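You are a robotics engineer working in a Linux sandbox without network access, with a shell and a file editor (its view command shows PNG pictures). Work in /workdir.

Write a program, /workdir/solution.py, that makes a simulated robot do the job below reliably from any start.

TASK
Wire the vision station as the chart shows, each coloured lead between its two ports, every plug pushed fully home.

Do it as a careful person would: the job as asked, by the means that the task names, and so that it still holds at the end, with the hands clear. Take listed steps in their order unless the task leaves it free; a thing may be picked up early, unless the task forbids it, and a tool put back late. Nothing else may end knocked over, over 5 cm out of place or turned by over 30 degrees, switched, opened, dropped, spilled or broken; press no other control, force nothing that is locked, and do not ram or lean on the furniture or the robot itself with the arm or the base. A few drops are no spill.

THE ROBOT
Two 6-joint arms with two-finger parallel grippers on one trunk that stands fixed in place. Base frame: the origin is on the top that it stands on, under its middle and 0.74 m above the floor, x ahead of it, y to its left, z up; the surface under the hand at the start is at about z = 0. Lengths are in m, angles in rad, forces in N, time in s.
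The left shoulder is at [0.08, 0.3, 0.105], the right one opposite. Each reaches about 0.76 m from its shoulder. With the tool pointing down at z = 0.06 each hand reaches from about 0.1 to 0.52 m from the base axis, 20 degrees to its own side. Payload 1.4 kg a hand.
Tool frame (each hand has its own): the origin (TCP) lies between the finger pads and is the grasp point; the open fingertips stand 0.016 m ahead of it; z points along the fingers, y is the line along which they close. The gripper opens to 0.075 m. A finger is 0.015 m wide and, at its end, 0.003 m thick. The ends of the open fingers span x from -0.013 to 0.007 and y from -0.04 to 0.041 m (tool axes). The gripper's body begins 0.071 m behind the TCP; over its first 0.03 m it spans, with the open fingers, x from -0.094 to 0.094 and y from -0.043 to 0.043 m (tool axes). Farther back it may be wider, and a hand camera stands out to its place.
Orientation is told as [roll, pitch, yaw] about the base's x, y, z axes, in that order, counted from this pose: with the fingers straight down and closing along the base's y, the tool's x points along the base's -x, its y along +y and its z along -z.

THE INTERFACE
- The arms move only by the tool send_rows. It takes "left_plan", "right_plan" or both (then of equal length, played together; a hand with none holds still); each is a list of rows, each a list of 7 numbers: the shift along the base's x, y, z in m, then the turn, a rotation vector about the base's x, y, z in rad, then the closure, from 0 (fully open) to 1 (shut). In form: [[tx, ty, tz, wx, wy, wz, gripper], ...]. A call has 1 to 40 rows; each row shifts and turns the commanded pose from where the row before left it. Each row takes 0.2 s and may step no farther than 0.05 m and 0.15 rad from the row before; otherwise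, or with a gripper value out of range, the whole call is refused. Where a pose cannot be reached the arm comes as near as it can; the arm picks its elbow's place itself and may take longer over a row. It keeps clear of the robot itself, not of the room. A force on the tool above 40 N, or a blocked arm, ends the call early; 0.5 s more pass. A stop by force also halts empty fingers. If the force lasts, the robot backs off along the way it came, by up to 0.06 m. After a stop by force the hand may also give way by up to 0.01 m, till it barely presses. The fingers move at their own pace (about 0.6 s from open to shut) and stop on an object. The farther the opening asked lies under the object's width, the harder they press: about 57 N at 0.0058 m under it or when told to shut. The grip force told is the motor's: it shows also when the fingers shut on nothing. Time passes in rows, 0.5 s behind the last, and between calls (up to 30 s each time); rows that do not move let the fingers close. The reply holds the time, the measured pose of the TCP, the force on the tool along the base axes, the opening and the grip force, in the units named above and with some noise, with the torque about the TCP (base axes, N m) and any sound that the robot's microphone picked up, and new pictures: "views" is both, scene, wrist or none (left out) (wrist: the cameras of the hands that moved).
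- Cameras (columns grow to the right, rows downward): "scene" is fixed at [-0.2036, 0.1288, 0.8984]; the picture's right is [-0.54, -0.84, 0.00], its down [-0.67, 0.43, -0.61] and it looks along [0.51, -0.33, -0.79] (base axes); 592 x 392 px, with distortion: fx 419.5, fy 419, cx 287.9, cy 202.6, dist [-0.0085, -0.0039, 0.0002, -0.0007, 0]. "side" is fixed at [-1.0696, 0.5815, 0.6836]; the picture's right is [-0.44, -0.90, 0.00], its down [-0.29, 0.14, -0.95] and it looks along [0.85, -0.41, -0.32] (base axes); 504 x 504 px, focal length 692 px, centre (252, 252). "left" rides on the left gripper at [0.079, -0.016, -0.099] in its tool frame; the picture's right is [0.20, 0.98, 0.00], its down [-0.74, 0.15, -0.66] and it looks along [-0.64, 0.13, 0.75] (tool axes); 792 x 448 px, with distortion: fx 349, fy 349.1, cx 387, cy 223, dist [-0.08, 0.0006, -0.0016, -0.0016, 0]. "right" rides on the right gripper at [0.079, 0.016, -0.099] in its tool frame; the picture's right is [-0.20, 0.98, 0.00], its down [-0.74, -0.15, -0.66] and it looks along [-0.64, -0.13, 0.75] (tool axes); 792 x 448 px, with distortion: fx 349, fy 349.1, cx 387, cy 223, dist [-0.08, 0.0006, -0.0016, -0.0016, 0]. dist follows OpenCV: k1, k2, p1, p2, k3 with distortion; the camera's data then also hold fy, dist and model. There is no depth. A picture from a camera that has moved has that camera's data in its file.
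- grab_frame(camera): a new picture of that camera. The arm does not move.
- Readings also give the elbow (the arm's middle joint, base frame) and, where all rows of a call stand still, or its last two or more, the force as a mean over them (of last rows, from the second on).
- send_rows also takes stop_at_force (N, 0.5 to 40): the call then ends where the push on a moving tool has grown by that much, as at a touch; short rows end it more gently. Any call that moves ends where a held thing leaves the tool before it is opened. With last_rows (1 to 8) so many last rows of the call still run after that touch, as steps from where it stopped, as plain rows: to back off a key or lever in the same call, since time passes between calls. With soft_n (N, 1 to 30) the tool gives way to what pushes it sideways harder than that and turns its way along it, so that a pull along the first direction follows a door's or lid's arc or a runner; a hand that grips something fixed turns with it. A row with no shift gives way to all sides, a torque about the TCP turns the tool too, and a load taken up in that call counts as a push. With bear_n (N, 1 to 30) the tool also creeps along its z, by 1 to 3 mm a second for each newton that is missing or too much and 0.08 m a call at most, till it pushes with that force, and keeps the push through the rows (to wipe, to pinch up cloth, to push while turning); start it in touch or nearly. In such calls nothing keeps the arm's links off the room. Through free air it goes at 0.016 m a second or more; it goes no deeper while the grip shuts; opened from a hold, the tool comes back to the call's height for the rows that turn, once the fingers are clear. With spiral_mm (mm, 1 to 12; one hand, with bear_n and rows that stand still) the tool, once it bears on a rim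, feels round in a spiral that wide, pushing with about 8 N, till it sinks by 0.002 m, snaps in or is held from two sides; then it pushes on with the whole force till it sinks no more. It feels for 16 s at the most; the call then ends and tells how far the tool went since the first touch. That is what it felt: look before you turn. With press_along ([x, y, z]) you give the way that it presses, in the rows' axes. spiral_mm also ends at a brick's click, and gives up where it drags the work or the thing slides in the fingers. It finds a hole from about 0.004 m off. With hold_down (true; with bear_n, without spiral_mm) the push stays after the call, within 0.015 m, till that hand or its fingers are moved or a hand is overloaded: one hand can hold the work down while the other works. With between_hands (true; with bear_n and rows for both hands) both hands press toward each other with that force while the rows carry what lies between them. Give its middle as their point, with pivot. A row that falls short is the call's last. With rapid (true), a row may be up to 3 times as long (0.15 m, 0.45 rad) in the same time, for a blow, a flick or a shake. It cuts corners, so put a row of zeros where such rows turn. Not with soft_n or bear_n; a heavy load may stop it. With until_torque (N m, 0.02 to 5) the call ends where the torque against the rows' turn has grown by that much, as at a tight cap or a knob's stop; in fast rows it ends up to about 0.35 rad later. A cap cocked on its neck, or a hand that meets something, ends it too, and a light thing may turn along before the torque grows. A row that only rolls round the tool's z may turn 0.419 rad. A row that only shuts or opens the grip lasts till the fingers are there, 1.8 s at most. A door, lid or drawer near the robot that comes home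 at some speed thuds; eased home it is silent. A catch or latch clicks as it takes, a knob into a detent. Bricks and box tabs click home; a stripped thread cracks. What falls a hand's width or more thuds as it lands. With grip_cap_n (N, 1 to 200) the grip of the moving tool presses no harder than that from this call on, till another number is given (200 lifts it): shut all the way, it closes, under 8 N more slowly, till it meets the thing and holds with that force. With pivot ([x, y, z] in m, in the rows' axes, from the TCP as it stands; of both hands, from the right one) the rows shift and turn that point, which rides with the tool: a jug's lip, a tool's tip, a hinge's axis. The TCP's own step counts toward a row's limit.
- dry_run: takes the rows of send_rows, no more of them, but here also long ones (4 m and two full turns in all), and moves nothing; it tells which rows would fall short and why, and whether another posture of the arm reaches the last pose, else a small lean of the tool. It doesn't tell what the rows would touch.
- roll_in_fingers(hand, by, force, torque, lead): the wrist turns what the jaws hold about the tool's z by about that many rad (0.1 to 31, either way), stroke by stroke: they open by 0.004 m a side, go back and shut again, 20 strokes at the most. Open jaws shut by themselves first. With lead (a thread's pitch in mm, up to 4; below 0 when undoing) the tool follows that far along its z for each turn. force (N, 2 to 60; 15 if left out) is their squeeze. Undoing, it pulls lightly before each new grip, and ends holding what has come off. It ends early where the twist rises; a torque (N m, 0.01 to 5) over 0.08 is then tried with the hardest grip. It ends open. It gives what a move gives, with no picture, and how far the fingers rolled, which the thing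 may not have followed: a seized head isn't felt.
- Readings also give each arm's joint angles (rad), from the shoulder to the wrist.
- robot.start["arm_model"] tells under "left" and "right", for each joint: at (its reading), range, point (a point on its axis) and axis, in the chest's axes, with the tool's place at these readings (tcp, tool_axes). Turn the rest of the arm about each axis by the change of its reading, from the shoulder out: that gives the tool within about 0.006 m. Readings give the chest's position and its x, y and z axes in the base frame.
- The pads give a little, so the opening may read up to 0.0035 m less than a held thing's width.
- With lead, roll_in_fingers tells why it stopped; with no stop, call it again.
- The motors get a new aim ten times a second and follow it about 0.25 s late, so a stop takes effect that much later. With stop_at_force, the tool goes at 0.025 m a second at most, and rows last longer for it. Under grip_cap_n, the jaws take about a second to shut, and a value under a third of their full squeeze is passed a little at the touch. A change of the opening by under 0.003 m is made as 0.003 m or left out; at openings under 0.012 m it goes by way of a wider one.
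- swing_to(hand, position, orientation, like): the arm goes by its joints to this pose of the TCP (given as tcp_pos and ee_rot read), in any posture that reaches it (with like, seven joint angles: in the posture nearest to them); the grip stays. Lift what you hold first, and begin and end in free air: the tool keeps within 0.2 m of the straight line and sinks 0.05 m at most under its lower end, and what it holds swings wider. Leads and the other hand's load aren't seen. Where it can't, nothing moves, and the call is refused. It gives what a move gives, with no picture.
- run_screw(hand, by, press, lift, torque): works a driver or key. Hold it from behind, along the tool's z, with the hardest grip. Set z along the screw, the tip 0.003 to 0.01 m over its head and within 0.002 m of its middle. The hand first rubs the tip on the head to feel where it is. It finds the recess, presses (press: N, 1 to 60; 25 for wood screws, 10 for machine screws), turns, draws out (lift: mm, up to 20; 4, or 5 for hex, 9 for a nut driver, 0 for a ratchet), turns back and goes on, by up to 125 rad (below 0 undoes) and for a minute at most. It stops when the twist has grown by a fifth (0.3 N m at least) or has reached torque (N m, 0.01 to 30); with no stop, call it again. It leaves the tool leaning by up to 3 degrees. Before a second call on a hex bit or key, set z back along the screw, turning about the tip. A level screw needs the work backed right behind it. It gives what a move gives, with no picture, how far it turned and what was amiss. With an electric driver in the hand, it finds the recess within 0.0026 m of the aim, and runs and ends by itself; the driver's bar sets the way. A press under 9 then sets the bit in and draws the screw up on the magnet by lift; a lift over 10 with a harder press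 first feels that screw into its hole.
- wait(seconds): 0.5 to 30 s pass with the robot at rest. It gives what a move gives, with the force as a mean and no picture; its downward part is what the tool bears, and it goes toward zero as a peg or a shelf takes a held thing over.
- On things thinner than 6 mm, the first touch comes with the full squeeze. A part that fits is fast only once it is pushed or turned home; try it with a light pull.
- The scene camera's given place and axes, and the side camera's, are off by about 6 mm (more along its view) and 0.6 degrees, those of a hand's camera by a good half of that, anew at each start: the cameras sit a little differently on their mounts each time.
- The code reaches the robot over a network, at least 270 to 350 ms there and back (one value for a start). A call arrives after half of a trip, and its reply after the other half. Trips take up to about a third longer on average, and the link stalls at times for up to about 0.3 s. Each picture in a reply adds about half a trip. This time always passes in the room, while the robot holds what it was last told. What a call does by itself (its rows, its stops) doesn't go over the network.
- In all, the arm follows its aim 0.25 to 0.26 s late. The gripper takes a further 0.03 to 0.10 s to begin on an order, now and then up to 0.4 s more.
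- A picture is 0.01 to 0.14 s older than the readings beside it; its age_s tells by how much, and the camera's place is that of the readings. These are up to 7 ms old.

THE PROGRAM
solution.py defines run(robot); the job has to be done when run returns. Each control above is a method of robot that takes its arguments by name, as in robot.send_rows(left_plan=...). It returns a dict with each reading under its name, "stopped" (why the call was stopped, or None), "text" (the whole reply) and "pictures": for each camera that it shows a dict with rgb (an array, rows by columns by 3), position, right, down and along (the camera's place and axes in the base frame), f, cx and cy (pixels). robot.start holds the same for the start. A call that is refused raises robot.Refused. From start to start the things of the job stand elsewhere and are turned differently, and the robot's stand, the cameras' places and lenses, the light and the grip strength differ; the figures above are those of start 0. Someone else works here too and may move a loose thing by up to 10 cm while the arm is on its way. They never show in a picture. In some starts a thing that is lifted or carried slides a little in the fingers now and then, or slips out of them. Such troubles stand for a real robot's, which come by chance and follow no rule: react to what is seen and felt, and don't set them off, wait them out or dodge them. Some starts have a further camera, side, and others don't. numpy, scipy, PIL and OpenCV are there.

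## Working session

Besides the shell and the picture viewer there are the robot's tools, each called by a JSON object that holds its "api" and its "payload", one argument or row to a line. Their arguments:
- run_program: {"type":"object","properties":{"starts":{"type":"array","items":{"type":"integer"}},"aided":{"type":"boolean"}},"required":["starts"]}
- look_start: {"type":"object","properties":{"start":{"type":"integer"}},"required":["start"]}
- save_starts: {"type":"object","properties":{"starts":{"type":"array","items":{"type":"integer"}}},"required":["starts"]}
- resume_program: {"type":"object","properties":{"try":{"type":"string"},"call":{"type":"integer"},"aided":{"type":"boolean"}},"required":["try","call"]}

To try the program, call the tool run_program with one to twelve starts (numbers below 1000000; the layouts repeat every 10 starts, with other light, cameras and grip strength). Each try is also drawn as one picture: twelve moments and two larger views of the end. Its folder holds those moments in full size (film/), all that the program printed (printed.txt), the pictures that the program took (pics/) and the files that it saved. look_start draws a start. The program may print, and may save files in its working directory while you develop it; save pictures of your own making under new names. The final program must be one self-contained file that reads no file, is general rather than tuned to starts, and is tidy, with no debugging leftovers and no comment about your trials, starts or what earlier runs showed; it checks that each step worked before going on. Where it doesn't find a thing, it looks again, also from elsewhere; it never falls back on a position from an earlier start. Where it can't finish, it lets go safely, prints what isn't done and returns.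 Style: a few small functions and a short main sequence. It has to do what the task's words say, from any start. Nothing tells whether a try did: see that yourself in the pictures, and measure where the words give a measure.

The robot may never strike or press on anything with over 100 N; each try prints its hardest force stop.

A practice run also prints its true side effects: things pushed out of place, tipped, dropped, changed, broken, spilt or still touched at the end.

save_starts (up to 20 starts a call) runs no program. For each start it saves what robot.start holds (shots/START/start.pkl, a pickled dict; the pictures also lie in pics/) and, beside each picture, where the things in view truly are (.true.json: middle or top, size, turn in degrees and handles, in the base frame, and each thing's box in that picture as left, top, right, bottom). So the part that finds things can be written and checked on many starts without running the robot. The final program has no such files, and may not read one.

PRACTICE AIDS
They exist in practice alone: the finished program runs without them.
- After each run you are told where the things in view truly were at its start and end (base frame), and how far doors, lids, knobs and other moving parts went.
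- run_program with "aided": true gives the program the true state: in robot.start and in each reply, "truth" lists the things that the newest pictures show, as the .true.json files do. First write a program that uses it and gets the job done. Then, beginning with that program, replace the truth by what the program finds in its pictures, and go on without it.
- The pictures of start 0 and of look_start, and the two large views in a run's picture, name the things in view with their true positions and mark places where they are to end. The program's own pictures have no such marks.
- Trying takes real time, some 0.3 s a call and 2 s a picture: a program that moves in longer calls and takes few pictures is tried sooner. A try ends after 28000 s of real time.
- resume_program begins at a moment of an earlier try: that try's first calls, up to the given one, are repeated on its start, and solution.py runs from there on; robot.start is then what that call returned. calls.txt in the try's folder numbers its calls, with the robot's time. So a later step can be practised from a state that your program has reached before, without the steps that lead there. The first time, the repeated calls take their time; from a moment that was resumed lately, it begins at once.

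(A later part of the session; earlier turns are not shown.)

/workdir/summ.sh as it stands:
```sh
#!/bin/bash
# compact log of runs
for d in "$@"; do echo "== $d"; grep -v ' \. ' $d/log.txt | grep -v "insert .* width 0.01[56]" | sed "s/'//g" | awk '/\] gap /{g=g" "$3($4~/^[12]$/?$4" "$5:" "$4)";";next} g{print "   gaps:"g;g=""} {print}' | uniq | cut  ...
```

```bash
cd /workdir; sed -n 851,1260p core.py
```

```text
    tool, colours = hand.eye.tool(), hand.colours(view, colour)
    guess = tool @ squared(hand.held)
    T, quality = fit_plug(view, colours, guess, HELD, held=True)
    if quality < 0.75:
        starts = [(dx, 0, dz, 0, turn, 0) for dx in (-0.004, 0.004) for dz in (-0.004, 0.004) for turn in (-0.25, 0.25)]
        slid = best_fit(fit_plug(view, colours, guess, HELD, start=start, held=True) for start in starts)
        T, quality = slid if slid[1] > 0.85 else (T, quality)
    if quality > 0.62:
        hand.held = inv(tool) @ T
    return quality > 0.62


def gap_at(hand, colour, port):
    """How far the plug is seen to stand out of its port: inf where that is empty, None if neither shows."""
    hand.arm.set_width(0.05)
    gaps = []
    for aside, yaw in ((0, 0), (-0.04, -0.8), (0.04, 0.8)):
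        if np.mean(gaps or 1) > HOME and hand.go(hand.before_station(PORTS[port][0] + aside, -0.055, 0.11, 0.35, yaw)):
            view = hand.eye.look()
            colours = hand.colours(view, colour)
            T, quality = best_fit(fit_plug(view, colours, hand.socket(port, gap), SEATED) for gap in (0, 0.006))
            if quality > 0.6:
                gaps.append(-(inv(hand.socket(port)) @ T)[0, 3])
            elif hand.eye.sees_mouth(view, port):
                return np.inf
    return np.mean(gaps) if gaps else None


# ---------------------------------------------------------------- handling

SHUT, NARROW, OPENING = 0.002, 0.026, 0.032
HOVER, STANDOFF, HOME = 0.055, 0.005, 0.0015
TILT, TURNS = 0.65, (0, 0.3, -0.3, 0.45, -0.45)


def grasp(tilt, back=0.022, turn=0.0):
    """Tool pose in the plug's frame; without a turn the hand leans back over the cable."""
    return hand_pose((-back, 0, 0.01), turn, tilt)


def room_to_pick(hand, T):
    return min(hand.room_at(T, OPENING), hand.room_at(raised(T, HOVER), OPENING))


def room_to_insert(hand, port, hold):
    gaps = 0, NOSES[PORTS[port][1]] + STANDOFF
    return min(hand.room_at(hand.socket(port, gap) @ hold, 0.022) for gap in gaps)


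def grips_for(hand, port):
    """Cost, tilt and place of the grasps with which a plug can be pushed into the port."""
    for tilt, back in itertools.product(np.arange(0.35, 0.81, 0.05), (0.022, 0.026)):
        room = room_to_insert(hand, port, grasp(tilt, back))
        if room > 0.0015:
            yield 0.1 * abs(tilt - TILT) + 3 * back + 15 * max(0.007 - room, 0), tilt, back


def choose_roll(hand, port):
    """Rolls the seat of a round plug where the hand has more room so."""
    costs = {}
    for hand.rolls[port] in (0, 0.25, -0.25):
        costs[hand.rolls[port]] = min(grips_for(hand, port), default=[1])[0] + 0.05 * abs(hand.rolls[port])
    hand.rolls[port] = min(costs, key=costs.get)


def tries_at(hand, T):
    return sum(distance(T, other) < 0.025 for other in hand.tried)


def part_cables(hand, target, width=OPENING):
    """Lowers the shut fingers to just over the target and opens them, which pushes hanging cables aside."""
    hand.settle(raised(target, 0.022))
    hand.arm.set_width(width, rows=3)


def close_on(hand, target, thinnest=0.013, thickest=0.0185):
    hand.move(raised(target, 0.01), 0.005)
    hand.move(target, 0.004, free=False)
    if hand.eye.tool()[2, 3] > target[2, 3] + 0.011:
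        raise Trouble("something is in the way")
    hand.arm.set_width(0, rows=5)
    if not thinnest < hand.arm.width < thickest:
        raise Trouble("the fingers did not close on it")


def release(hand, width=OPENING):
    hand.arm.set_width(width, rows=3)
    hand.held = None
    hand.move(raised(hand.eye.tool(), HOVER))


def draw_back(hand):
    """Draws a plug that was just taken from under a cable which its nose may hook."""
    T = hand.eye.tool()
    drawn = raised(pose(-0.028 * (T @ hand.held)[:3, 0]) @ T, 0.014)
    if room_to_pick(hand, drawn) > 0.006:
        with contextlib.suppress(Trouble):
            hand.move(drawn, free=False)


def pick(hand, colour, plug, hold):
    """From above the plug: finds it again, takes it and lifts it."""
    hand.tried.append(plug @ hold)
    plug = find_again(hand, colour, plug)
    if plug is None:
        raise Trouble("the plug is no longer where it was")
    part_cables(hand, plug @ hold)
    closer = find_again(hand, colour, plug)
    hand.tried[-1] = target = (plug if closer is None else closer) @ hold
    close_on(hand, target)
    hand.held = squared(inv(hold))
    hand.lying[colour] = []
    if tries_at(hand, target) == 2:
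        draw_back(hand)
    hand.move(raised(hand.eye.tool(), target[2, 3] + HOVER - hand.eye.tool()[2, 3]))


def lay_down(hand, T):
    if hand.go(raised(T, HOVER)):
        hand.move(raised(T, 0.002), free=False)
    release(hand)


def plug_place(hand, port):
    """Where the held plug stands, seen from its seat: inward, sideways, up."""
    return (inv(hand.socket(port)) @ hand.eye.tool() @ hand.held)[:3, 3]


def aim(hand, colour, port):
    """Brings the nose up against the port's mouth."""
    nose = NOSES[PORTS[port][1]]
    for gap in (STANDOFF, 0.004, 0.003):
        if hand.room_at(hand.socket(port) @ inv(hand.held), 0.022) < -0.001:
            raise Trouble("the plug has slid in the fingers")
        hand.move(hand.socket(port, nose + gap) @ inv(hand.held), 0.005)
        see_held(hand, colour)
        if gap < STANDOFF and np.hypot(*plug_place(hand, port)[1:]) < 0.001:
            break
    hand.move(hand.socket(port, nose - 0.003) @ inv(hand.held), 0.003, free=False)


def bear(hand, port, force):
    """Leans on the held plug with a force (inward, sideways, up); False if the arm calls a stop."""
    arm = hand.arm
    target = hand.socket(port, -plug_place(hand, port)[0] - 0.0005 * min(force[0], 4))
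    q = hand.as_read(arm.ik(target @ inv(hand.held), arm.q)[0])
    command = arm.lean(q, apply(target, (0.008, 0, 0)), target[:3, :3] @ force)
    with contextlib.suppress(Trouble):
        arm.send([(arm.command + command) / 2, command])
        return True
    return False


def push(hand, colour, port):
    """Steers the nose off the rim under a light touch, then pushes ever harder till the plug is home."""
    force, hand.arm.heard = np.array([2.0, 0, 0]), ""
    for _ in range(24):
        bearing = bear(hand, port, force)
        see_held(hand, colour)
        depth, *miss = plug_place(hand, port)
        off = np.hypot(*np.divide(miss, (0.001, 0.0006)))
        home = "snap" in hand.arm.heard or force[0] >= 20 and depth > -0.0007
        if home or not bearing or force[0] > 31 or off > 8:
            break
        entered = depth > 0.0025 - NOSES[PORTS[port][1]]
        if off < (5 if entered else 2.5 if np.hypot(*force[1:]) > 4 else 1):
            last_shove = np.abs(hand.arm.command - hand.arm.q).max() > 0.44
            force = force * (1, 0.5, 0.5) + (7 if last_shove else 3, 0, 0)
        else:
            force = np.r_[min(force[0] + 1, 4), force[1:] - 0.7 * np.divide(miss, np.hypot(*miss))]
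    if home and bearing:
        bear(hand, port, force + (4, 0, 0))
    bear(hand, port, np.zeros(3))
    see_held(hand, colour)
    depth, *miss = plug_place(hand, port)
    return np.hypot(*miss) < 0.003 and depth > (-0.004 if home else -0.002)


def insert(hand, colour, port):
    """Carries the held plug to its port, pushes it home and lets go."""
    seen = see_held(hand, colour)
    stage = hand.socket(port, 0.03) @ pose((0, 0, 0.03))
    for aside in (0, -0.05, 0.05):
        if hand.go(stage @ pose((0, aside, 0)) @ inv(hand.held)) and see_held(hand, colour):
            seen = True
            break
    if not seen:
        raise Trouble("the plug cannot be made out in the fingers")
    if distance(hand.eye.tool() @ hand.held, stage) > 0.02 and not hand.go(stage @ inv(hand.held)):
        raise Trouble("there is no way to the port")
    for _ in range(3):
        aim(hand, colour, port)
        if push(hand, colour, port):
            hand.seated.add(port)
            hand.tried.clear()
            return release(hand, NARROW)
    hand.move(hand.socket(port, NOSES[PORTS[port][1]] + STANDOFF) @ inv(hand.held))
    raise Trouble("the plug does not go in")


def press_again(hand, colour, port, gap):
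    """Takes hold of a plug that stands out of its port and pushes it home."""
    hand.arm.set_width(SHUT)
    for _, tilt, back in sorted(grips_for(hand, port))[:3]:
        T = hand.socket(port, gap) @ grasp(tilt, back)
        if hand.go(raised(T, HOVER), T):
            hand.eye.look()
            part_cables(hand, T, NARROW)
            hand.eye.look()
            close_on(hand, hand.socket(port, gap) @ grasp(tilt, back))
            hand.held = inv(grasp(tilt, back))
            hand.tried.clear()
            see_held(hand, colour)
            if push(hand, colour, port):
                hand.seated.add(port)
            return release(hand, NARROW)


# ---------------------------------------------------------------- the job

def port_for(plug, cable, ports):
    """Of the open ports, the one that leaves the lead untwisted."""
    cable_on_left = len(cable) and apply(inv(plug), cable)[:, 1].mean() > 0
    return ports[-1 if cable_on_left else 0]


def bunches_up(hand, plug, port, ports):
    """Whether the way to the port runs far toward the lead's other loose plug."""
    to_the_left = (inv(plug) @ hand.socket(port))[1, 3]
    return len(ports) == 2 and (to_the_left if port == ports[1] else -to_the_left) > 0.08


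def under_loop(hand, colour, points):
    """Whether any of the points lies where this lead hangs once it is plugged in."""
    x, y, _ = apply(inv(hand.eye.station()), points).T
    left, right = (PORTS[port][0] for port in CHART[colour])
    return np.any((left - 0.03 < x) & (x < right + 0.03) & (y > -0.16))


def hindrance(hand, colour, port):
    """How much filling this port would bar the way to the other leads' loose plugs, from 0 to 3."""
    others = hand.plugs_except(colour)
    x, y, _ = apply(inv(hand.eye.station()), others).T
    if np.any((np.abs(x - PORTS[port][0]) < 0.042) & (y > -0.07)):
        return 3
    return 3 - len(hand.open_ports(colour)) if under_loop(hand, colour, others) else 0


def connect(hand, colour, ends):
    """Plugs in one end, if any lies so that it can be taken straight to its port."""
    options = []
    for plug, port in ends:
        x, y, _ = apply(inv(hand.eye.station()), plug[:3, 3])
        for (cost, tilt, back), turn in itertools.product(grips_for(hand, port), TURNS):
            hold = grasp(tilt, back, turn)
            room, tries = room_to_pick(hand, plug @ hold), tries_at(hand, plug @ hold)
            cost += 15 * max(0.006 - room, 0) + 0.5 * turn ** 2 + 0.1 * tries + abs(x) / 2 - min(y, 0)
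            if room > 0.0015 and tries < 2:
                options.append((cost, plug, port, hold))
    for _, plug, port, hold in sorted(options, key=lambda option: option[0])[:10]:
        if hand.go(raised(plug @ hold, HOVER), plug @ hold):
            pick(hand, colour, plug, hold)
            insert(hand, colour, port)
            return True
    return False


def rests(hand, colour, plug, port):
    """Places before the lead's ports, best first, from which the plug can be taken straight to its port."""
    _, tilt, back = min(grips_for(hand, port), default=(0, TILT, 0.022))
    places = [hand.eye.station() @ pose((x, y, 0.009), (0, 0, np.pi / 2 + yaw))
              for x in np.linspace(*(PORTS[end][0] for end in CHART[colour]), 5)
              for y in (-0.04, -0.08, -0.12) for yaw in np.linspace(-1.5, 1.5, 7)]
    return sorted((T for T in places if distance(T, plug) > 0.04 and room_to_pick(hand, T @ grasp(tilt, back)) > 0.006),
                  key=lambda T: distance(T, plug) - 0.05 * T[:3, 0] @ (plug + hand.socket(port))[:3, 0]
                  + 0.15 * sum(under_loop(hand, other, T[:3, 3]) for other in CHART if not hand.open_ports(other)))


def bring_plug(hand, colour, ends):
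    """Moves a plug that lies awkwardly to a better place, with any grasp."""
    grasps = [grasp(tilt, 0.01 if turn > 3 else 0.022, turn)
              for turn in (*TURNS, np.pi) for tilt in (0.3, 0.6, 0.1, 0.9, -0.2)]
    for plug, port in ends:
        holds = [hold for hold in grasps if tries_at(hand, plug @ hold) < 3 and room_to_pick(hand, plug @ hold) > 0.003]
        places = rests(hand, colour, plug, port) if holds else []
        for hold in holds[:8]:
            square = inv(squared(inv(hold)))
            rest = next((T @ square for T in places if room_to_pick(hand, T @ square) > 0.006), None)
            if rest is not None and hand.go(raised(plug @ hold, HOVER), plug @ hold):
                pick(hand, colour, plug, hold)
                lay_down(hand, rest)
                return True
    return False


def tow_strokes(hand, colour, plugs, cable):
    """Tool poses that grip the cable and draw it a little toward the open bench before its ports."""
    outer = max((PORTS[port][0] for port in CHART[colour]), key=abs)
    goal = apply(hand.eye.station(), (0.8 * outer, -0.2, 0.003))
    fixed = [hand.socket(port) for port in CHART[colour] if port in hand.seated]
    for point in sorted(cable[::12], key=lambda point: np.linalg.norm(point - goal)):
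        around = cable[np.linalg.norm(cable - point, axis=1) < 0.012]
        if len(around) < 8 or any(distance(T @ pose(MIDDLE), pose(point)) < 0.045 for T in plugs):
            continue
        along = np.linalg.svd(around - around.mean(0))[2][0]
        stroke = pose(0.08 * (goal - point) / (np.linalg.norm(goal - point) + 1e-6))
        for turn, tilt in itertools.product(np.add.outer((0, 0.6, -0.6), (0, np.pi)).ravel(), (0.3, 0.6)):
            start = hand_pose((*around.mean(0)[:2], 0.013), np.arctan2(along[1], along[0]) + turn, tilt)
            slack = all(distance(stroke @ start, T) < max(0.15, distance(start, T) + 0.03) for T in fixed)
            if slack and not tries_at(hand, start) and all(room_to_pick(hand, T) > 0.006 for T in (start, stroke @ start)):
                yield start, stroke @ start
                break


def tow(hand, colour, plugs, cable):
    """Draws a lead whose plugs cannot be taken out into the open by its cable."""
    for start, end in itertools.islice(tow_strokes(hand, colour, plugs, cable), 12):
        if hand.go(raised(start, HOVER), raised(end, 0.012)):
            hand.tried.append(start)
            hand.lying[colour] = []
            start = onto_cable(hand, colour, start)
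            part_cables(hand, start)
            start = onto_cable(hand, colour, start)
            close_on(hand, start, 0.001, 0.008)
            for T in (start, end):
                hand.move(raised(T, 0.012))
            release(hand)
            return True
    return False


def advance(hand, colour, allowed):
    """Does the next thing for this lead that hinders the others no more than allowed; tells if there was any."""
    ports = hand.open_ports(colour)
    if all(hindrance(hand, colour, port) > allowed for port in ports):
        return False
    plugs, cable = search(hand, colour)
    ends = [(plug, port_for(plug, cable, ports)) for plug in plugs]
    leading = [(plug, port) for plug, port in ends if not bunches_up(hand, plug, port, ports)]
    ready = [(plug, port) for plug, port in leading if hindrance(hand, colour, port) <= allowed]
    if connect(hand, colour, ready) or bring_plug(hand, colour, ready):
        return True
    return len(ready) == len(leading) and (
        tow(hand, colour, plugs, cable) or connect(hand, colour, ends) or bring_plug(hand, colour, ends))


def check(hand, colour, port):
    """Looks whether the port holds its plug, and presses one that may not be home."""
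    gap = gap_at(hand, colour, port)
    if gap is None:
        gap = HOME if port in hand.seated else np.inf
    hand.seated.discard(port)
    if gap < HOME:
        hand.seated.add(port)
    elif gap < 0.015:
        press_again(hand, colour, port, gap)


def attempt(step, hand, *arguments):
    """Runs a step; where that fails, lays a held plug back, frees the hand and returns None."""
    failures = Trouble, hand.arm.robot.Refused
    try:
        return step(hand, *arguments)
    except failures as trouble:
        print(f"{step.__name__} {' '.join(map(str, arguments[:1]))}: {trouble}")
    with contextlib.suppress(*failures):
        if hand.held is not None and hand.arm.width > 0.012 and hand.tried:
            hand.move(raised(hand.eye.tool(), 0.025))
            return lay_down(hand, hand.tried[-1])
    with contextlib.suppress(*failures):
        release(hand, max(NARROW, hand.arm.width))


def wire(hand):
    """Takes the least hindering step again and again, till no lead has one left."""
    steps = dict.fromkeys(CHART, 0)
    while True:
        for allowed, colour in itertools.product(range(4), CHART):
            outcome = steps[colour] < 10 and attempt(advance, hand, colour, allowed)
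            if outcome is None:
                for port in hand.open_ports(colour):
                    attempt(check, hand, colour, port)
            if outcome is not False:
                steps[colour] += 1
                break
        else:
            return


def park(hand):
    hand.arm.set_width(OPENING)
    hand.go(hand.before_station(0, -0.12, 0.15, 0.3))


def run(robot):
    hand = Hand(robot)
    ends = sorted(((colour, port) for colour in CHART for port in CHART[colour]), key=lambda end: PORTS[end[1]])
    if attempt(survey, hand):
        for _, port in ends:
            if PORTS[port][1] == "round":
                choose_roll(hand, port)
        for _ in range(3):
            wire(hand)
            for colour, port in ends:
                attempt(check, hand, colour, port)
            if len(hand.seated) == len(ends):
                break
        attempt(park, hand)
    undone = [f"{colour} lead to {port}" for colour, port in ends if port not in hand.seated]
    print("Not done: " + ", ".join(undone) if undone else "All four leads are plugged in.")
```

{"api": "run_program", "payload": {
  "starts": [6,9,7,4,1,5],
  "aided": true
}}

```text
start 6: the program ran to its end; ended at 621 s after 480 calls; force stops 1, the hardest at 52 N; side effects: none; picture: runs/022_start6/film.png
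truly, at the start (base frame, m): green lead middle [0.129, -0.108, 0.005]; green plug middle [0.235, -0.101, 0.008], turned -36.0 degrees; green plug middle [0.115, 0.006, 0.008], turned -36.0 degrees; red lead middle [-0.012, 0.105, 0.004]; red plug middle [0.095, 0.124, 0.008], turned -33.0 degrees; red plug middle [-0.039, 0.211, 0.008], turned -33.0 degrees; yellow lead middle [0.493, -0.385, 0.004]; yellow plug middle [0.493, -0.276, 0.008], turned -47.0 degrees; yellow plug middle [0.602, -0.392, 0.008], turned -47.0 degrees; blue lead middle [0.204, -0.158, 0.004]; blue plug middle [0.193, -0.05, 0.008], turned -40.0 degrees; blue plug middle [0.314, -0.154, 0.008], turned -42.0 degrees; wiring chart middle [0.547, 0.082, 0.191], turned -46.0 degrees
truly, at the end (base frame, m): green lead middle [0.232, -0.068, 0.034]; green plug middle [0.315, -0.058, 0.041], turned -43.0 degrees; green plug middle [0.215, 0.045, 0.042], turned -45.0 degrees; red lead middle [0.176, -0.017, 0.035]; red plug middle [0.29, -0.034, 0.041], turned -46.0 degrees; red plug middle [0.16, 0.097, 0.041], turned -45.0 degrees; yellow lead middle [0.378, -0.22, 0.034]; yellow plug middle [0.363, -0.106, 0.042], turned -43.0 degrees; yellow plug middle [0.493, -0.236, 0.042], turned -45.0 degrees; blue lead middle [0.329, -0.172, 0.029]; blue plug middle [0.338, -0.082, 0.042], turned -46.0 degrees; blue plug middle [0.439, -0.183, 0.042], turned -46.0 degrees; wiring chart middle [0.547, 0.082, 0.191], turned -46.0 degrees
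['All four leads are plugged in.'] troubles 0 cpu 41

start 9: the program ran to its end; ended at 589 s after 451 calls; force stops 0; side effects: none; picture: runs/022_start9/film.png
truly, at the start (base frame, m): green lead middle [0.234, -0.172, 0.004]; green plug middle [0.343, -0.153, 0.008], turned -34.0 degrees; green plug middle [0.21, -0.064, 0.008], turned -34.0 degrees; red lead middle [0.187, -0.066, 0.004]; red plug middle [0.296, -0.055, 0.008], turned -37.0 degrees; red plug middle [0.168, 0.042, 0.008], turned -37.0 degrees; yellow lead middle [0.445, -0.524, 0.004]; yellow plug middle [0.392, -0.428, 0.008], turned -18.0 degrees; yellow plug middle [0.544, -0.478, 0.008], turned -18.0 degrees; blue lead middle [0.366, -0.315, 0.004]; blue plug middle [0.392, -0.21, 0.008], turned -61.0 degrees; blue plug middle [0.469, -0.35, 0.008], turned -61.0 degrees; wiring chart middle [0.543, 0.051, 0.191], turned -45.0 degrees; leaflet middle [0.821, 0.284, 0.133], turned 135.0 degrees
truly, at the end (base frame, m): green lead middle [0.28, -0.132, 0.034]; green plug middle [0.386, -0.127, 0.042], turned -45.0 degrees; green plug middle [0.285, -0.026, 0.042], turned -45.0 degrees; red lead middle [0.248, -0.087, 0.033]; red plug middle [0.361, -0.104, 0.042], turned -45.0 degrees; red plug middle [0.231, 0.026, 0.042], turned -45.0 degrees; yellow lead middle [0.449, -0.29, 0.037]; yellow plug middle [0.433, -0.176, 0.042], turned -44.0 degrees; yellow plug middle [0.563, -0.307, 0.043], turned -45.0 degrees; blue lead middle [0.405, -0.257, 0.032]; blue plug middle [0.409, -0.152, 0.042], turned -45.0 degrees; blue plug middle [0.51, -0.254, 0.042], turned -44.0 degrees; wiring chart middle [0.543, 0.051, 0.191], turned -45.0 degrees; leaflet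 middle [0.821, 0.284, 0.133], turned 135.0 degrees
['All four leads are plugged in.'] troubles 0 cpu 37

start 7: the program ran to its end; ended at 638 s after 502 calls; force stops 0; side effects: none; picture: runs/022_start7/film.png
truly, at the start (base frame, m): green lead middle [0.209, -0.2, 0.004]; green plug middle [0.321, -0.212, 0.008], turned -51.0 degrees; green plug middle [0.214, -0.091, 0.008], turned -50.0 degrees; red lead middle [0.119, 0.059, 0.004]; red plug middle [0.221, 0.018, 0.008], turned -65.0 degrees; red plug middle [0.153, 0.163, 0.008], turned -65.0 degrees; yellow lead middle [0.626, -0.468, 0.004]; yellow plug middle [0.598, -0.362, 0.008], turned -32.0 degrees; yellow plug middle [0.734, -0.447, 0.008], turned -32.0 degrees; blue lead middle [0.342, -0.254, 0.004]; blue plug middle [0.359, -0.146, 0.008], turned -56.0 degrees; blue plug middle [0.449, -0.278, 0.008], turned -56.0 degrees; wiring chart middle [0.579, -0.023, 0.191], turned -45.0 degrees; leaflet middle [0.821, 0.284, 0.133], turned 135.0 degrees
truly, at the end (base frame, m): green lead middle [0.28, -0.132, 0.031]; green plug middle [0.386, -0.127, 0.042], turned -44.0 degrees; green plug middle [0.285, -0.026, 0.042], turned -45.0 degrees; red lead middle [0.247, -0.087, 0.035]; red plug middle [0.361, -0.104, 0.042], turned -45.0 degrees; red plug middle [0.231, 0.026, 0.042], turned -45.0 degrees; yellow lead middle [0.449, -0.29, 0.036]; yellow plug middle [0.433, -0.177, 0.042], turned -44.0 degrees; yellow plug middle [0.563, -0.306, 0.043], turned -45.0 degrees; blue lead middle [0.405, -0.257, 0.031]; blue plug middle [0.409, -0.152, 0.042], turned -45.0 degrees; blue plug middle [0.51, -0.254, 0.042], turned -45.0 degrees; wiring chart middle [0.579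, -0.023, 0.191], turned -45.0 degrees; leaflet middle [0.821, 0.284, 0.133], turned 135.0 degrees
['All four leads are plugged in.'] troubles 0 cpu 41

start 4: the program ran to its end; ended at 530 s after 410 calls; force stops 0; side effects: none; picture: runs/022_start4/film.png
truly, at the start (base frame, m): green lead middle [0.16, -0.081, 0.005]; green plug middle [0.265, -0.115, 0.008], turned -61.0 degrees; green plug middle [0.189, 0.026, 0.008], turned -62.0 degrees; red lead middle [0.016, 0.11, 0.004]; red plug middle [0.124, 0.125, 0.008], turned -35.0 degrees; red plug middle [-0.007, 0.217, 0.008], turned -35.0 degrees; yellow lead middle [0.43, -0.411, 0.004]; yellow plug middle [0.445, -0.303, 0.008], turned -55.0 degrees; yellow plug middle [0.538, -0.433, 0.008], turned -55.0 degrees; blue lead middle [0.224, -0.148, 0.004]; blue plug middle [0.248, -0.042, 0.008], turned -60.0 degrees; blue plug middle [0.329, -0.18, 0.008], turned -60.0 degrees; wiring chart middle [0.514, 0.083, 0.191], turned -39.0 degrees; leaflet middle [0.75, 0.354, 0.133], turned 135.0 degrees
truly, at the end (base frame, m): green lead middle [0.225, -0.068, 0.035]; green plug middle [0.316, -0.057, 0.042], turned -44.0 degrees; green plug middle [0.215, 0.045, 0.042], turned -44.0 degrees; red lead middle [0.176, -0.017, 0.037]; red plug middle [0.29, -0.033, 0.042], turned -46.0 degrees; red plug middle [0.16, 0.097, 0.042], turned -45.0 degrees; yellow lead middle [0.378, -0.219, 0.035]; yellow plug middle [0.363, -0.106, 0.042], turned -45.0 degrees; yellow plug middle [0.492, -0.236, 0.042], turned -45.0 degrees; blue lead middle [0.328, -0.165, 0.032]; blue plug middle [0.338, -0.081, 0.042], turned -46.0 degrees; blue plug middle [0.439, -0.183, 0.042],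 turned -46.0 degrees; wiring chart middle [0.514, 0.083, 0.191], turned -39.0 degrees; leaflet middle [0.75, 0.354, 0.133], turned 135.0 degrees
['All four leads are plugged in.'] troubles 0 cpu 32

start 1: the program ran to its end; ended at 1005 s after 706 calls; force stops 0; side effects: none; picture: runs/022_start1/film.png
truly, at the start (base frame, m): green lead middle [0.226, -0.182, 0.004]; green plug middle [0.343, -0.169, 0.008], turned -34.0 degrees; green plug middle [0.21, -0.08, 0.008], turned -34.0 degrees; red lead middle [0.138, 0.053, 0.004]; red plug middle [0.24, 0.107, 0.008], turned -13.0 degrees; red plug middle [0.084, 0.142, 0.008], turned -13.0 degrees; yellow lead middle [0.678, -0.394, 0.004]; yellow plug middle [0.785, -0.369, 0.008], turned -30.0 degrees; blue lead middle [0.344, -0.324, 0.004]; blue plug middle [0.29, -0.229, 0.008], turned -17.0 degrees; blue plug middle [0.443, -0.276, 0.008], turned -17.0 degrees; wiring chart middle [0.529, 0.027, 0.191], turned -49.0 degrees; leaflet middle [0.821, 0.284, 0.133], turned 135.0 degrees
truly, at the end (base frame, m): green lead middle [0.273, -0.123, 0.031]; green plug middle [0.387, -0.127, 0.042], turned -44.0 degrees; green plug middle [0.285, -0.026, 0.042], turned -45.0 degrees; red lead middle [0.242, -0.084, 0.035]; red plug middle [0.361, -0.104, 0.042], turned -45.0 degrees; red plug middle [0.231, 0.026, 0.041], turned -45.0 degrees; yellow lead middle [0.448, -0.29, 0.034]; yellow plug middle [0.433, -0.177, 0.042], turned -44.0 degrees; yellow plug middle [0.563, -0.306, 0.041], turned -45.0 degrees; blue lead middle [0.405, -0.257, 0.031]; blue plug middle [0.409, -0.153, 0.042], turned -45.0 degrees; blue plug middle [0.51, -0.253, 0.042], turned -45.0 degrees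; wiring chart middle [0.529, 0.027, 0.191], turned -49.0 degrees; leaflet middle [0.821, 0.284, 0.133], turned 135.0 degrees
['All four leads are plugged in.'] troubles 3 cpu 61

start 5: the program ran to its end; ended at 551 s after 423 calls; force stops 0; side effects: none; picture: runs/022_start5/film.png
truly, at the start (base frame, m): green lead middle [0.148, -0.064, 0.005]; green plug middle [0.259, -0.059, 0.008], turned -43.0 degrees; green plug middle [0.14, 0.044, 0.008], turned -44.0 degrees; red lead middle [0.109, 0.015, 0.004]; red plug middle [0.217, 0.0, 0.008], turned -50.0 degrees; red plug middle [0.116, 0.124, 0.008], turned -51.0 degrees; yellow lead middle [0.619, -0.356, 0.004]; yellow plug middle [0.572, -0.257, 0.008], turned -22.0 degrees; yellow plug middle [0.721, -0.316, 0.008], turned -22.0 degrees; blue lead middle [0.321, -0.268, 0.004]; blue plug middle [0.307, -0.16, 0.008], turned -40.0 degrees; blue plug middle [0.43, -0.262, 0.008], turned -40.0 degrees; wiring chart middle [0.533, 0.083, 0.191], turned -52.0 degrees
truly, at the end (base frame, m): green lead middle [0.209, -0.062, 0.034]; green plug middle [0.316, -0.056, 0.042], turned -45.0 degrees; green plug middle [0.215, 0.045, 0.042], turned -45.0 degrees; red lead middle [0.177, -0.016, 0.034]; red plug middle [0.29, -0.033, 0.042], turned -45.0 degrees; red plug middle [0.16, 0.096, 0.043], turned -45.0 degrees; yellow lead middle [0.378, -0.219, 0.036]; yellow plug middle [0.363, -0.106, 0.042], turned -45.0 degrees; yellow plug middle [0.493, -0.236, 0.042], turned -45.0 degrees; blue lead middle [0.334, -0.186, 0.032]; blue plug middle [0.338, -0.082, 0.042], turned -45.0 degrees; blue plug middle [0.439, -0.183, 0.042], turned -45.0 degrees; wiring chart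 middle [0.533, 0.083, 0.191], turned -52.0 degrees
['All four leads are plugged in.'] troubles 0 cpu 33
```

```bash
cd /workdir; python tmp/depth.py runs/022_start*; ./summ.sh runs/022_start6 runs/022_start1; cat tmp/depth.py
```

```text
022_start1   LIG -7.8/0.4 CAM -6.4/0.8 OUT -7.8/0.4 LAN -5.7/-0.7 USB -8.5/-0.0* IN  -8.5/0.6 BEA -7.8/0.3 SEN -7.8/0.7
022_start4   LIG -7.8/-1.1 CAM -5.7/0.3 OUT -7.8/-0.4 LAN -6.4/-0.5 USB -7.8/-0.2 IN  -7.8/-0.4 BEA -8.5/-0.4 SEN -8.5/-0.5
022_start5   LIG -8.5/-1.5 CAM -5.7/0.0 OUT -7.8/-0.3 LAN -5.7/-1.0 USB -8.5/0.2 IN  -7.8/-0.5 BEA -8.5/-0.3 SEN -7.8/-0.2
022_start6   LIG -7.8/-1.3 CAM -5.7/0.3 OUT -8.5/1.0 LAN -7.8/1.4* USB -8.5/-0.6 IN  -7.8/0.6 BEA -8.5/-0.1 SEN -7.8/0.5
022_start7   LIG -7.8/0.3 CAM -6.4/0.5 OUT -7.8/-0.1 LAN -6.4/-0.3 USB -7.8/0.1* IN  -8.5/0.5 BEA -8.5/0.0 SEN -7.8/-0.3
022_start9   LIG -7.8/0.2 CAM -6.4/0.2 OUT -7.8/-0.3 LAN -6.4/-0.8 USB -7.8/-0.1* IN  -7.8/-0.4 BEA -8.5/0.0 SEN -8.5/-0.7
== runs/022_start6
[14] roll LIGHT 0.25
[20] search green [CAMERA, LAN] (-44 -86 6 y8) (-208 -96 6 y10) 535 others 4 harm [1, 1]
[20]  > bring_plug
[26] search blue [USB, BEACON] (49 -67 6 y3) (-112 -79 6 y6) 619 others 5 harm [0, 0]
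[28]  pick (49 -67 6 y3) tilt 0.75 back 22 turn -0.0
[72]   PUSH BEACON True aimed (-8.0 -2.3 -1.9) end (-0.0 -0.4 -0.2) steps 12 light 7 Fmax 20 snap
[80] search green [CAMERA, LAN] (-208 -96 6 y12) (-8 -83 6 y-9) 529 others 4 harm [1, 1]
[80]  > bring_plug
[86] search yellow [IN 1, SENSOR] (265 -28 8 y-3) (429 -32 6 y-4) 607 others 4 harm [0, 0]
[88]  pick (265 -28 8 y-3) tilt 0.65 back 22 turn -0.0
[127]   PUSH IN 1 True aimed (-9.1 1.1 -0.7) end (-0.8 0.1 0.2) steps 9 light 3 Fmax 25 snap
[135] search yellow [SENSOR] (259 -72 9 y-37) 251 others 4 harm [0]
[137]  pick (259 -72 9 y-37) tilt 0.65 back 22 turn -0.0
[174]   PUSH SENSOR True aimed (-8.1 -0.9 0.7) end (2.1 0.7 0.0) steps 7 light 3 Fmax 16 snap
[182] search green [CAMERA, LAN] (-8 -83 6 y-9) (-208 -96 6 y12) 510 others 2 harm [1, 1]
[182]  > bring_plug
[188] search green [CAMERA, LAN] (-208 -96 6 y13) (-8 -83 6 y-9) 504 others 2 harm [1, 1]
[190]  pick (-8 -83 6 y-9) tilt 0.65 back 22 turn -0.0
[231]   PUSH LAN True aimed (-12.6 0.6 -3.0) end (-0.2 -0.0 -1.1) steps 10 light 3 Fmax 23 
[239] search blue [USB] (-45 -102 8 y-130) 803 others 1 harm [0]
[239]  > bring_plug
[241]  pick (-45 -102 8 y-130) tilt 0.1 back 22 turn 0.3
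[249]   lay down (-1 -132 19 y-57)
[266] search green [CAMERA] (-132 -135 6 y34) 960 others 3 harm [2]
[266]  > bring_plug
[272] search blue [USB] (-42 -123 6 y80) 773 others 3 harm [0]
[274]  pick (-42 -123 6 y80) tilt 0.65 back 22 turn -0.0
[306]   PUSH USB True aimed (-7.4 1.3 0.3) end (0.8 -0.5 -0.1) steps 6 light 2 Fmax 17 snap
[320] search green [CAMERA] (-94 -142 7 y46) 1047 others 2 harm [0]
[322]  pick (-94 -142 7 y46) tilt 0.65 back 22 turn -0.0
[355]   PUSH CAMERA True aimed (-9.4 0.3 0.2) end (-0.3 0.1 0.3) steps 6 light 2 Fmax 16 snap
[363] search red [LIGHT, OUT 2] (-307 -24 6 y12) (-467 -59 6 y14) 635 others 0 harm [0, 0]
[363]   no route (-301 -50 71 y-14)
[365]  pick (-307 -24 6 y12) tilt 0.5 back 26 turn 0.5
[400]   PUSH OUT 2 True aimed (-5.8 1.3 -0.2) end (3.5 -0.4 -1.2) steps 7 light 2 Fmax 21 snap
[408] search red [LIGHT] (-258 -83 6 y40) 467 others 0 harm [0]
[410]  pick (-258 -83 6 y40) tilt 0.65 back 22 turn -0.0
[449]   PUSH LIGHT True aimed (-8.2 0.5 -0.4) end (-1.3 -0.1 0.2) steps 9 light 3 Fmax 15 snap
   gaps: LIGHT -1.3; CAMERA 0.3; OUT2 1.0; LAN 1.4; USB -0.6; IN1 0.6; BEACON -0.1; SENSOR 0.5;
[480] !! All four leads are plugged in.
== runs/022_start1
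[20] search green [CAMERA, LAN] (-19 -58 6 y10) (-180 -90 6 y12) 663 others 2 harm [1, 1]
[20]  > bring_plug
[26] search blue [USB, BEACON] (121 -64 6 y28) (-22 -140 6 y29) 491 others 2 harm [3, 0]
[28]  pick (121 -64 6 y28) tilt 0.75 back 22 turn -0.0
[60]   PUSH BEACON True aimed (-8.4 0.6 0.2) end (-0.3 -0.2 0.3) steps 7 light 2 Fmax 18 snap
[68] search green [CAMERA, LAN] (-19 -58 6 y10) (-180 -91 6 y13) 668 others 1 harm [1, 1]
[68]  > bring_plug
[116] search yellow [IN 1, SENSOR] 1640 others 4 harm [0, 0]
[116]  > bring_plug
[116]  > tow
[119]   onto cable (3.1 0.3)
[124]   onto cable (1.1 0.8)
[124]   cable grip (330 -20 13 y-77)
[127] !! advance yellow: the fingers did not close on it
   gaps: IN1 inf; SENSOR inf;
[183] search yellow [IN 1, SENSOR] 1542 others 4 harm [0, 0]
[183]  > bring_plug
[183]  > tow
[186]   onto cable (-0.2 -0.2)
[191]   onto cable (2.5 1.5)
[191]   cable grip (354 -24 13 y-59)
[204] search yellow [IN 1, SENSOR] (384 78 6 y29) (283 12 6 y-20) 633 others 4 harm [0, 0]
[204]  > bring_plug
[204]  > tow
[207]   onto cable (2.2 0.1)
[211]   onto cable (-1.4 -0.5)
[211]   cable grip (296 -74 13 y-96)
[224] search yellow [IN 1, SENSOR] (187 -59 6 y28) (357 39 6 y7) 674 others 4 harm [0, 0]
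[226]  pick (187 -59 6 y28) tilt 0.65 back 22 turn -0.0
[265]   PUSH IN 1 True aimed (-9.1 -1.5 -0.2) end (-1.0 0.2 0.3) steps 9 light 4 Fmax 20 snap
[273] search yellow [SENSOR] (243 -34 8 y-21) 252 others 4 harm [0]
[275]  pick (243 -34 8 y-21) tilt 0.65 back 22 turn -0.0
[317]   PUSH SENSOR True aimed (-9.0 -0.3 0.5) end (1.0 0.5 -1.2) steps 8 light 4 Fmax 16 snap
[325] search green [CAMERA, LAN] (-180 -90 6 y12) (-19 -57 6 y10) 677 others 2 harm [1, 1]
[327]  pick (-19 -57 6 y10) tilt 0.65 back 22 turn -0.0
[361]   PUSH LAN True aimed (-9.6 -0.2 0.1) end (1.2 -0.1 -0.1) steps 8 light 2 Fmax 19 snap
[363]   no route (100 -140 130 y0)
[369] search blue [USB] (-30 -159 6 y61) 806 others 2 harm [0]
[371]  pick (-30 -159 6 y61) tilt 0.65 back 22 turn -0.0
[416]   PUSH USB True aimed (-7.2 -0.8 -1.6) end (0.5 -0.3 0.2) steps 12 light 6 Fmax 25 
[424] search green [CAMERA] (-182 -89 6 y24) 251 others 1 harm [0]
[426]  pick (-182 -89 6 y24) tilt 0.65 back 22 turn -0.0
[458]   PUSH CAMERA True aimed (-10.0 -0.8 0.5) end (-0.4 0.4 0.3) steps 6 light 2 Fmax 17 snap
[478]   no route (100 -140 130 y0)
[502] search red [LIGHT, OUT 2] (-434 -24 6 y32) 1982 others 0 harm [0, 0]
[502]  > bring_plug
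[502]  > tow
[505]   onto cable (0.1 3.6)
[510]   onto cable (9.9 3.1)
[510]   cable grip (-298 -79 13 y-229)
[523] search red [LIGHT, OUT 2] (-375 -69 6 y28) (-271 -12 6 y51) 594 others 0 harm [0, 0]
[525]  pick (-271 -12 6 y51) tilt 0.7 back 26 turn -0.0
[531] !! advance red: something is in the way
   gaps: LIGHT inf; OUT2 inf;
[545] search red [LIGHT, OUT 2] (-270 -11 6 y50) (-377 -68 6 y26) 671 others 0 harm [0, 0]
[547]  pick (-270 -11 6 y50) tilt 0.7 back 26 turn -0.0
[553] !! advance red: something is in the way
   gaps: LIGHT inf; OUT2 inf;
[567] search red [LIGHT, OUT 2] (-270 -12 6 y49) (-377 -68 6 y26) 687 others 0 harm [0, 0]
[567]  > bring_plug
[569]  pick (-270 -12 6 y49) tilt 0.88 back 22 turn -0.3
[578]   lay down (-225 -59 19 y29)
[589] search red [LIGHT, OUT 2] (-234 -41 7 y25) (-374 -68 6 y15) 526 others 0 harm [0, 0]
[591]  pick (-234 -41 7 y25) tilt 0.65 back 22 turn -0.0
[631]   PUSH OUT 2 True aimed (-10.5 1.5 -2.5) end (-1.2 0.5 0.4) steps 10 light 7 Fmax 16 snap
[639] search red [LIGHT] (-278 -82 6 y49) 518 others 0 harm [0]
[641]  pick (-278 -82 6 y49) tilt 0.65 back 22 turn -0.0
[675]   PUSH LIGHT True aimed (-8.5 0.9 -0.1) end (-1.4 0.1 -0.0) steps 7 light 3 Fmax 15 snap
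   gaps: LIGHT 0.4; CAMERA 0.8; OUT2 0.4; LAN -0.7; USB -0.0; IN1 0.6; BEACON 0.3; SENSOR 0.7;
[706] !! All four leads are plugged in.
import pickle,numpy as np,sys,glob,re
sys.path.insert(0,'/workdir')
from core import PORTS
def final(d):
    L=pickle.load(open(d+'/rec.pkl','rb'))['log']; last={}
    for k,(n,kw,r) in enumerate(L):
        T=r.get('truth') or []
        for t in (T if isinstance(T,list) else T.get('things',[])):
            if t['name'].endswith('plug') and abs(t['centre'][2]-0.042)<0.004:
                x,y,z=t['centre']; cx,cy=(0.3325,-0.0645) if int(d.split('start')[1])%10 in (4,5,6) else (0.403,-0.135)
                u=((x-cx)-(y-cy))/2**.5; v=((x-cx)+(y-cy))/2**.5
                p=min(PORTS,key=lambda p:abs(PORTS[p][0]-u-0.004*0))
                last[p]=v*1e3,t['centre']
    return last
for d in sys.argv[1:]:
    last=final(d); log=open(d+'/log.txt').read()
    gaps=dict(re.findall(r"gap ([A-Z]+(?: \d)?) (\S+)",log)); ends={p:(e,s.strip()) for p,e,s in re.findall(r"PUSH (.*?) True .*? end \((\S+) .*Fmax \d+(.*)",log)}
    print(d[5:].ljust(12),' '.join('%s %.1f/%s%s'%(p[:3],last[p][0],gaps.get(p),'' if ends.get(p,('',''))[1] else '*') for p in PORTS if p in last))
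```

```bash
cd /workdir; awk -F'[][]' '$2>=200 && $2<=232' runs/022_start6/log.txt | cut -c1-150; grep -n -i "stop" runs/022_start6/calls.txt | head; python tmp/depth2.py runs/022_start6:LAN; cat tmp/depth2.py
```

```text
[200]   . held True (-1.4 0.7 -0.5 -0.3 4.2 0.6) seen 20
[203]   . held True (-3.1 0.9 -0.2 -1.0 4.9 0.1) seen 21
[205]   . held True (-2.4 0.7 0.4 -0.7 3.5 0.2) seen 17
[207]   . held True (-2.6 0.8 0.4 -1.1 3.6 0.4) seen 17
[209]   . held True (-2.8 0.8 0.4 -1.4 3.9 0.3) seen 16
[212]     . cmd (2.0 0.0 0.0) F (-0.3 -0.6 -1.8) at (-13.4 2.3 -0.8 0.7 -4.1 1.1)  17 
[214]     . cmd (3.0 -0.7 0.2) F (-5.2 -0.1 -0.9) at (-7.9 0.2 -1.0 1.1 4.5 0.4)  17 
[216]     . cmd (6.0 -0.3 0.1) F (-3.5 1.4 -1.9) at (-4.1 0.1 -1.7 0.6 0.9 0.7)  16 
[218]     . cmd (9.0 -0.2 0.1) F (-11.8 -0.9 -0.6) at (-4.1 0.1 -1.7 0.3 0.7 0.6) UNSEEN 16 
[220]     . cmd (12.0 -0.1 0.0) F (-12.6 -0.5 -1.4) at (-3.6 0.0 -1.6 0.1 0.4 0.2)  18 
[222]     . cmd (15.0 -0.0 0.0) F (-17.5 0.6 -1.9) at (-3.2 0.0 -1.6 0.1 0.4 0.3) UNSEEN 17 
[224]     . cmd (18.0 -0.0 0.0) F (-20.6 -0.7 0.5) at (-2.2 0.0 -1.6 -0.1 0.1 0.3)  17 
[226]     . cmd (21.0 -0.0 0.0) F (-22.9 1.5 -0.1) at (-0.7 -0.1 -1.8 0.0 0.6 0.3)  17 
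[229]     . cmd (24.0 -0.0 0.0) F (0.4 -0.6 0.1) at (-0.2 -0.1 -1.1 -0.2 -0.7 0.3)  18 
[231]     . cmd (0.0 0.0 0.0) F (-1.5 0.4 -2.8) at (-0.2 -0.0 -1.1 -0.2 -0.5 0.3) UNSEEN 17 
[231]   PUSH LAN True aimed (-12.6 0.6 -3.0) end (-0.2 -0.0 -1.1) steps 10 light 3 Fmax 23 
import pickle,numpy as np,sys,glob,re
sys.path.insert(0,'/workdir')
from core import PORTS
def series(d,port):
    L=pickle.load(open(d+'/rec.pkl','rb'))['log']; out=[]; prev=None
    m=re.findall(r"\[(\d+)\] +PUSH %s True.*"%port,open(d+'/log.txt').read()); k0=int(m[0])
    for k,(n,kw,r) in enumerate(L):
        if k<k0-8: continue
        if r.get('heard') and k<k0+3: out.append('%d:%s'%(k+1,r['heard']))
        T=r.get('truth') or []
        for t in (T if isinstance(T,list) else T.get('things',[])):
            if t['name'].endswith('plug') and abs(t['centre'][2]-0.042)<0.004:
                x,y,z=t['centre']; cx,cy=(0.3325,-0.0645) if int(d.split('start')[1])%10 in (4,5,6) else (0.403,-0.135)
                u=((x-cx)-(y-cy))/2**.5; v=((x-cx)+(y-cy))/2**.5
                if min(PORTS,key=lambda p:abs(PORTS[p][0]-u))==port and v>-0.03:
                    s='%.1f'%(v*1e3)
                    if s!=prev: out.append('%d:%s(y%.0f)'%(k+1,s,t['yaw']))
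                    prev=s
    print(d[5:],port,'push ends',k0,' '.join(out))
for a in sys.argv[1:]:
    d,p=a.split(':'); series('runs/'+d,p)Traceback (most recent call last):
  File "/workdir/tmp/depth2.py", line 21, in <module>
    d,p=a.split(':'); series('runs/'+d,p)
                      ~~~~~~^^^^^^^^^^^^^
  File "/workdir/tmp/depth2.py", line 5, in series
    L=pickle.load(open(d+'/rec.pkl','rb'))['log']; out=[]; prev=None
                  ~~~~^^^^^^^^^^^^^^^^^^^
FileNotFoundError: [Errno 2] No such file or directory: 'runs/runs/022_start6/rec.pkl'
```

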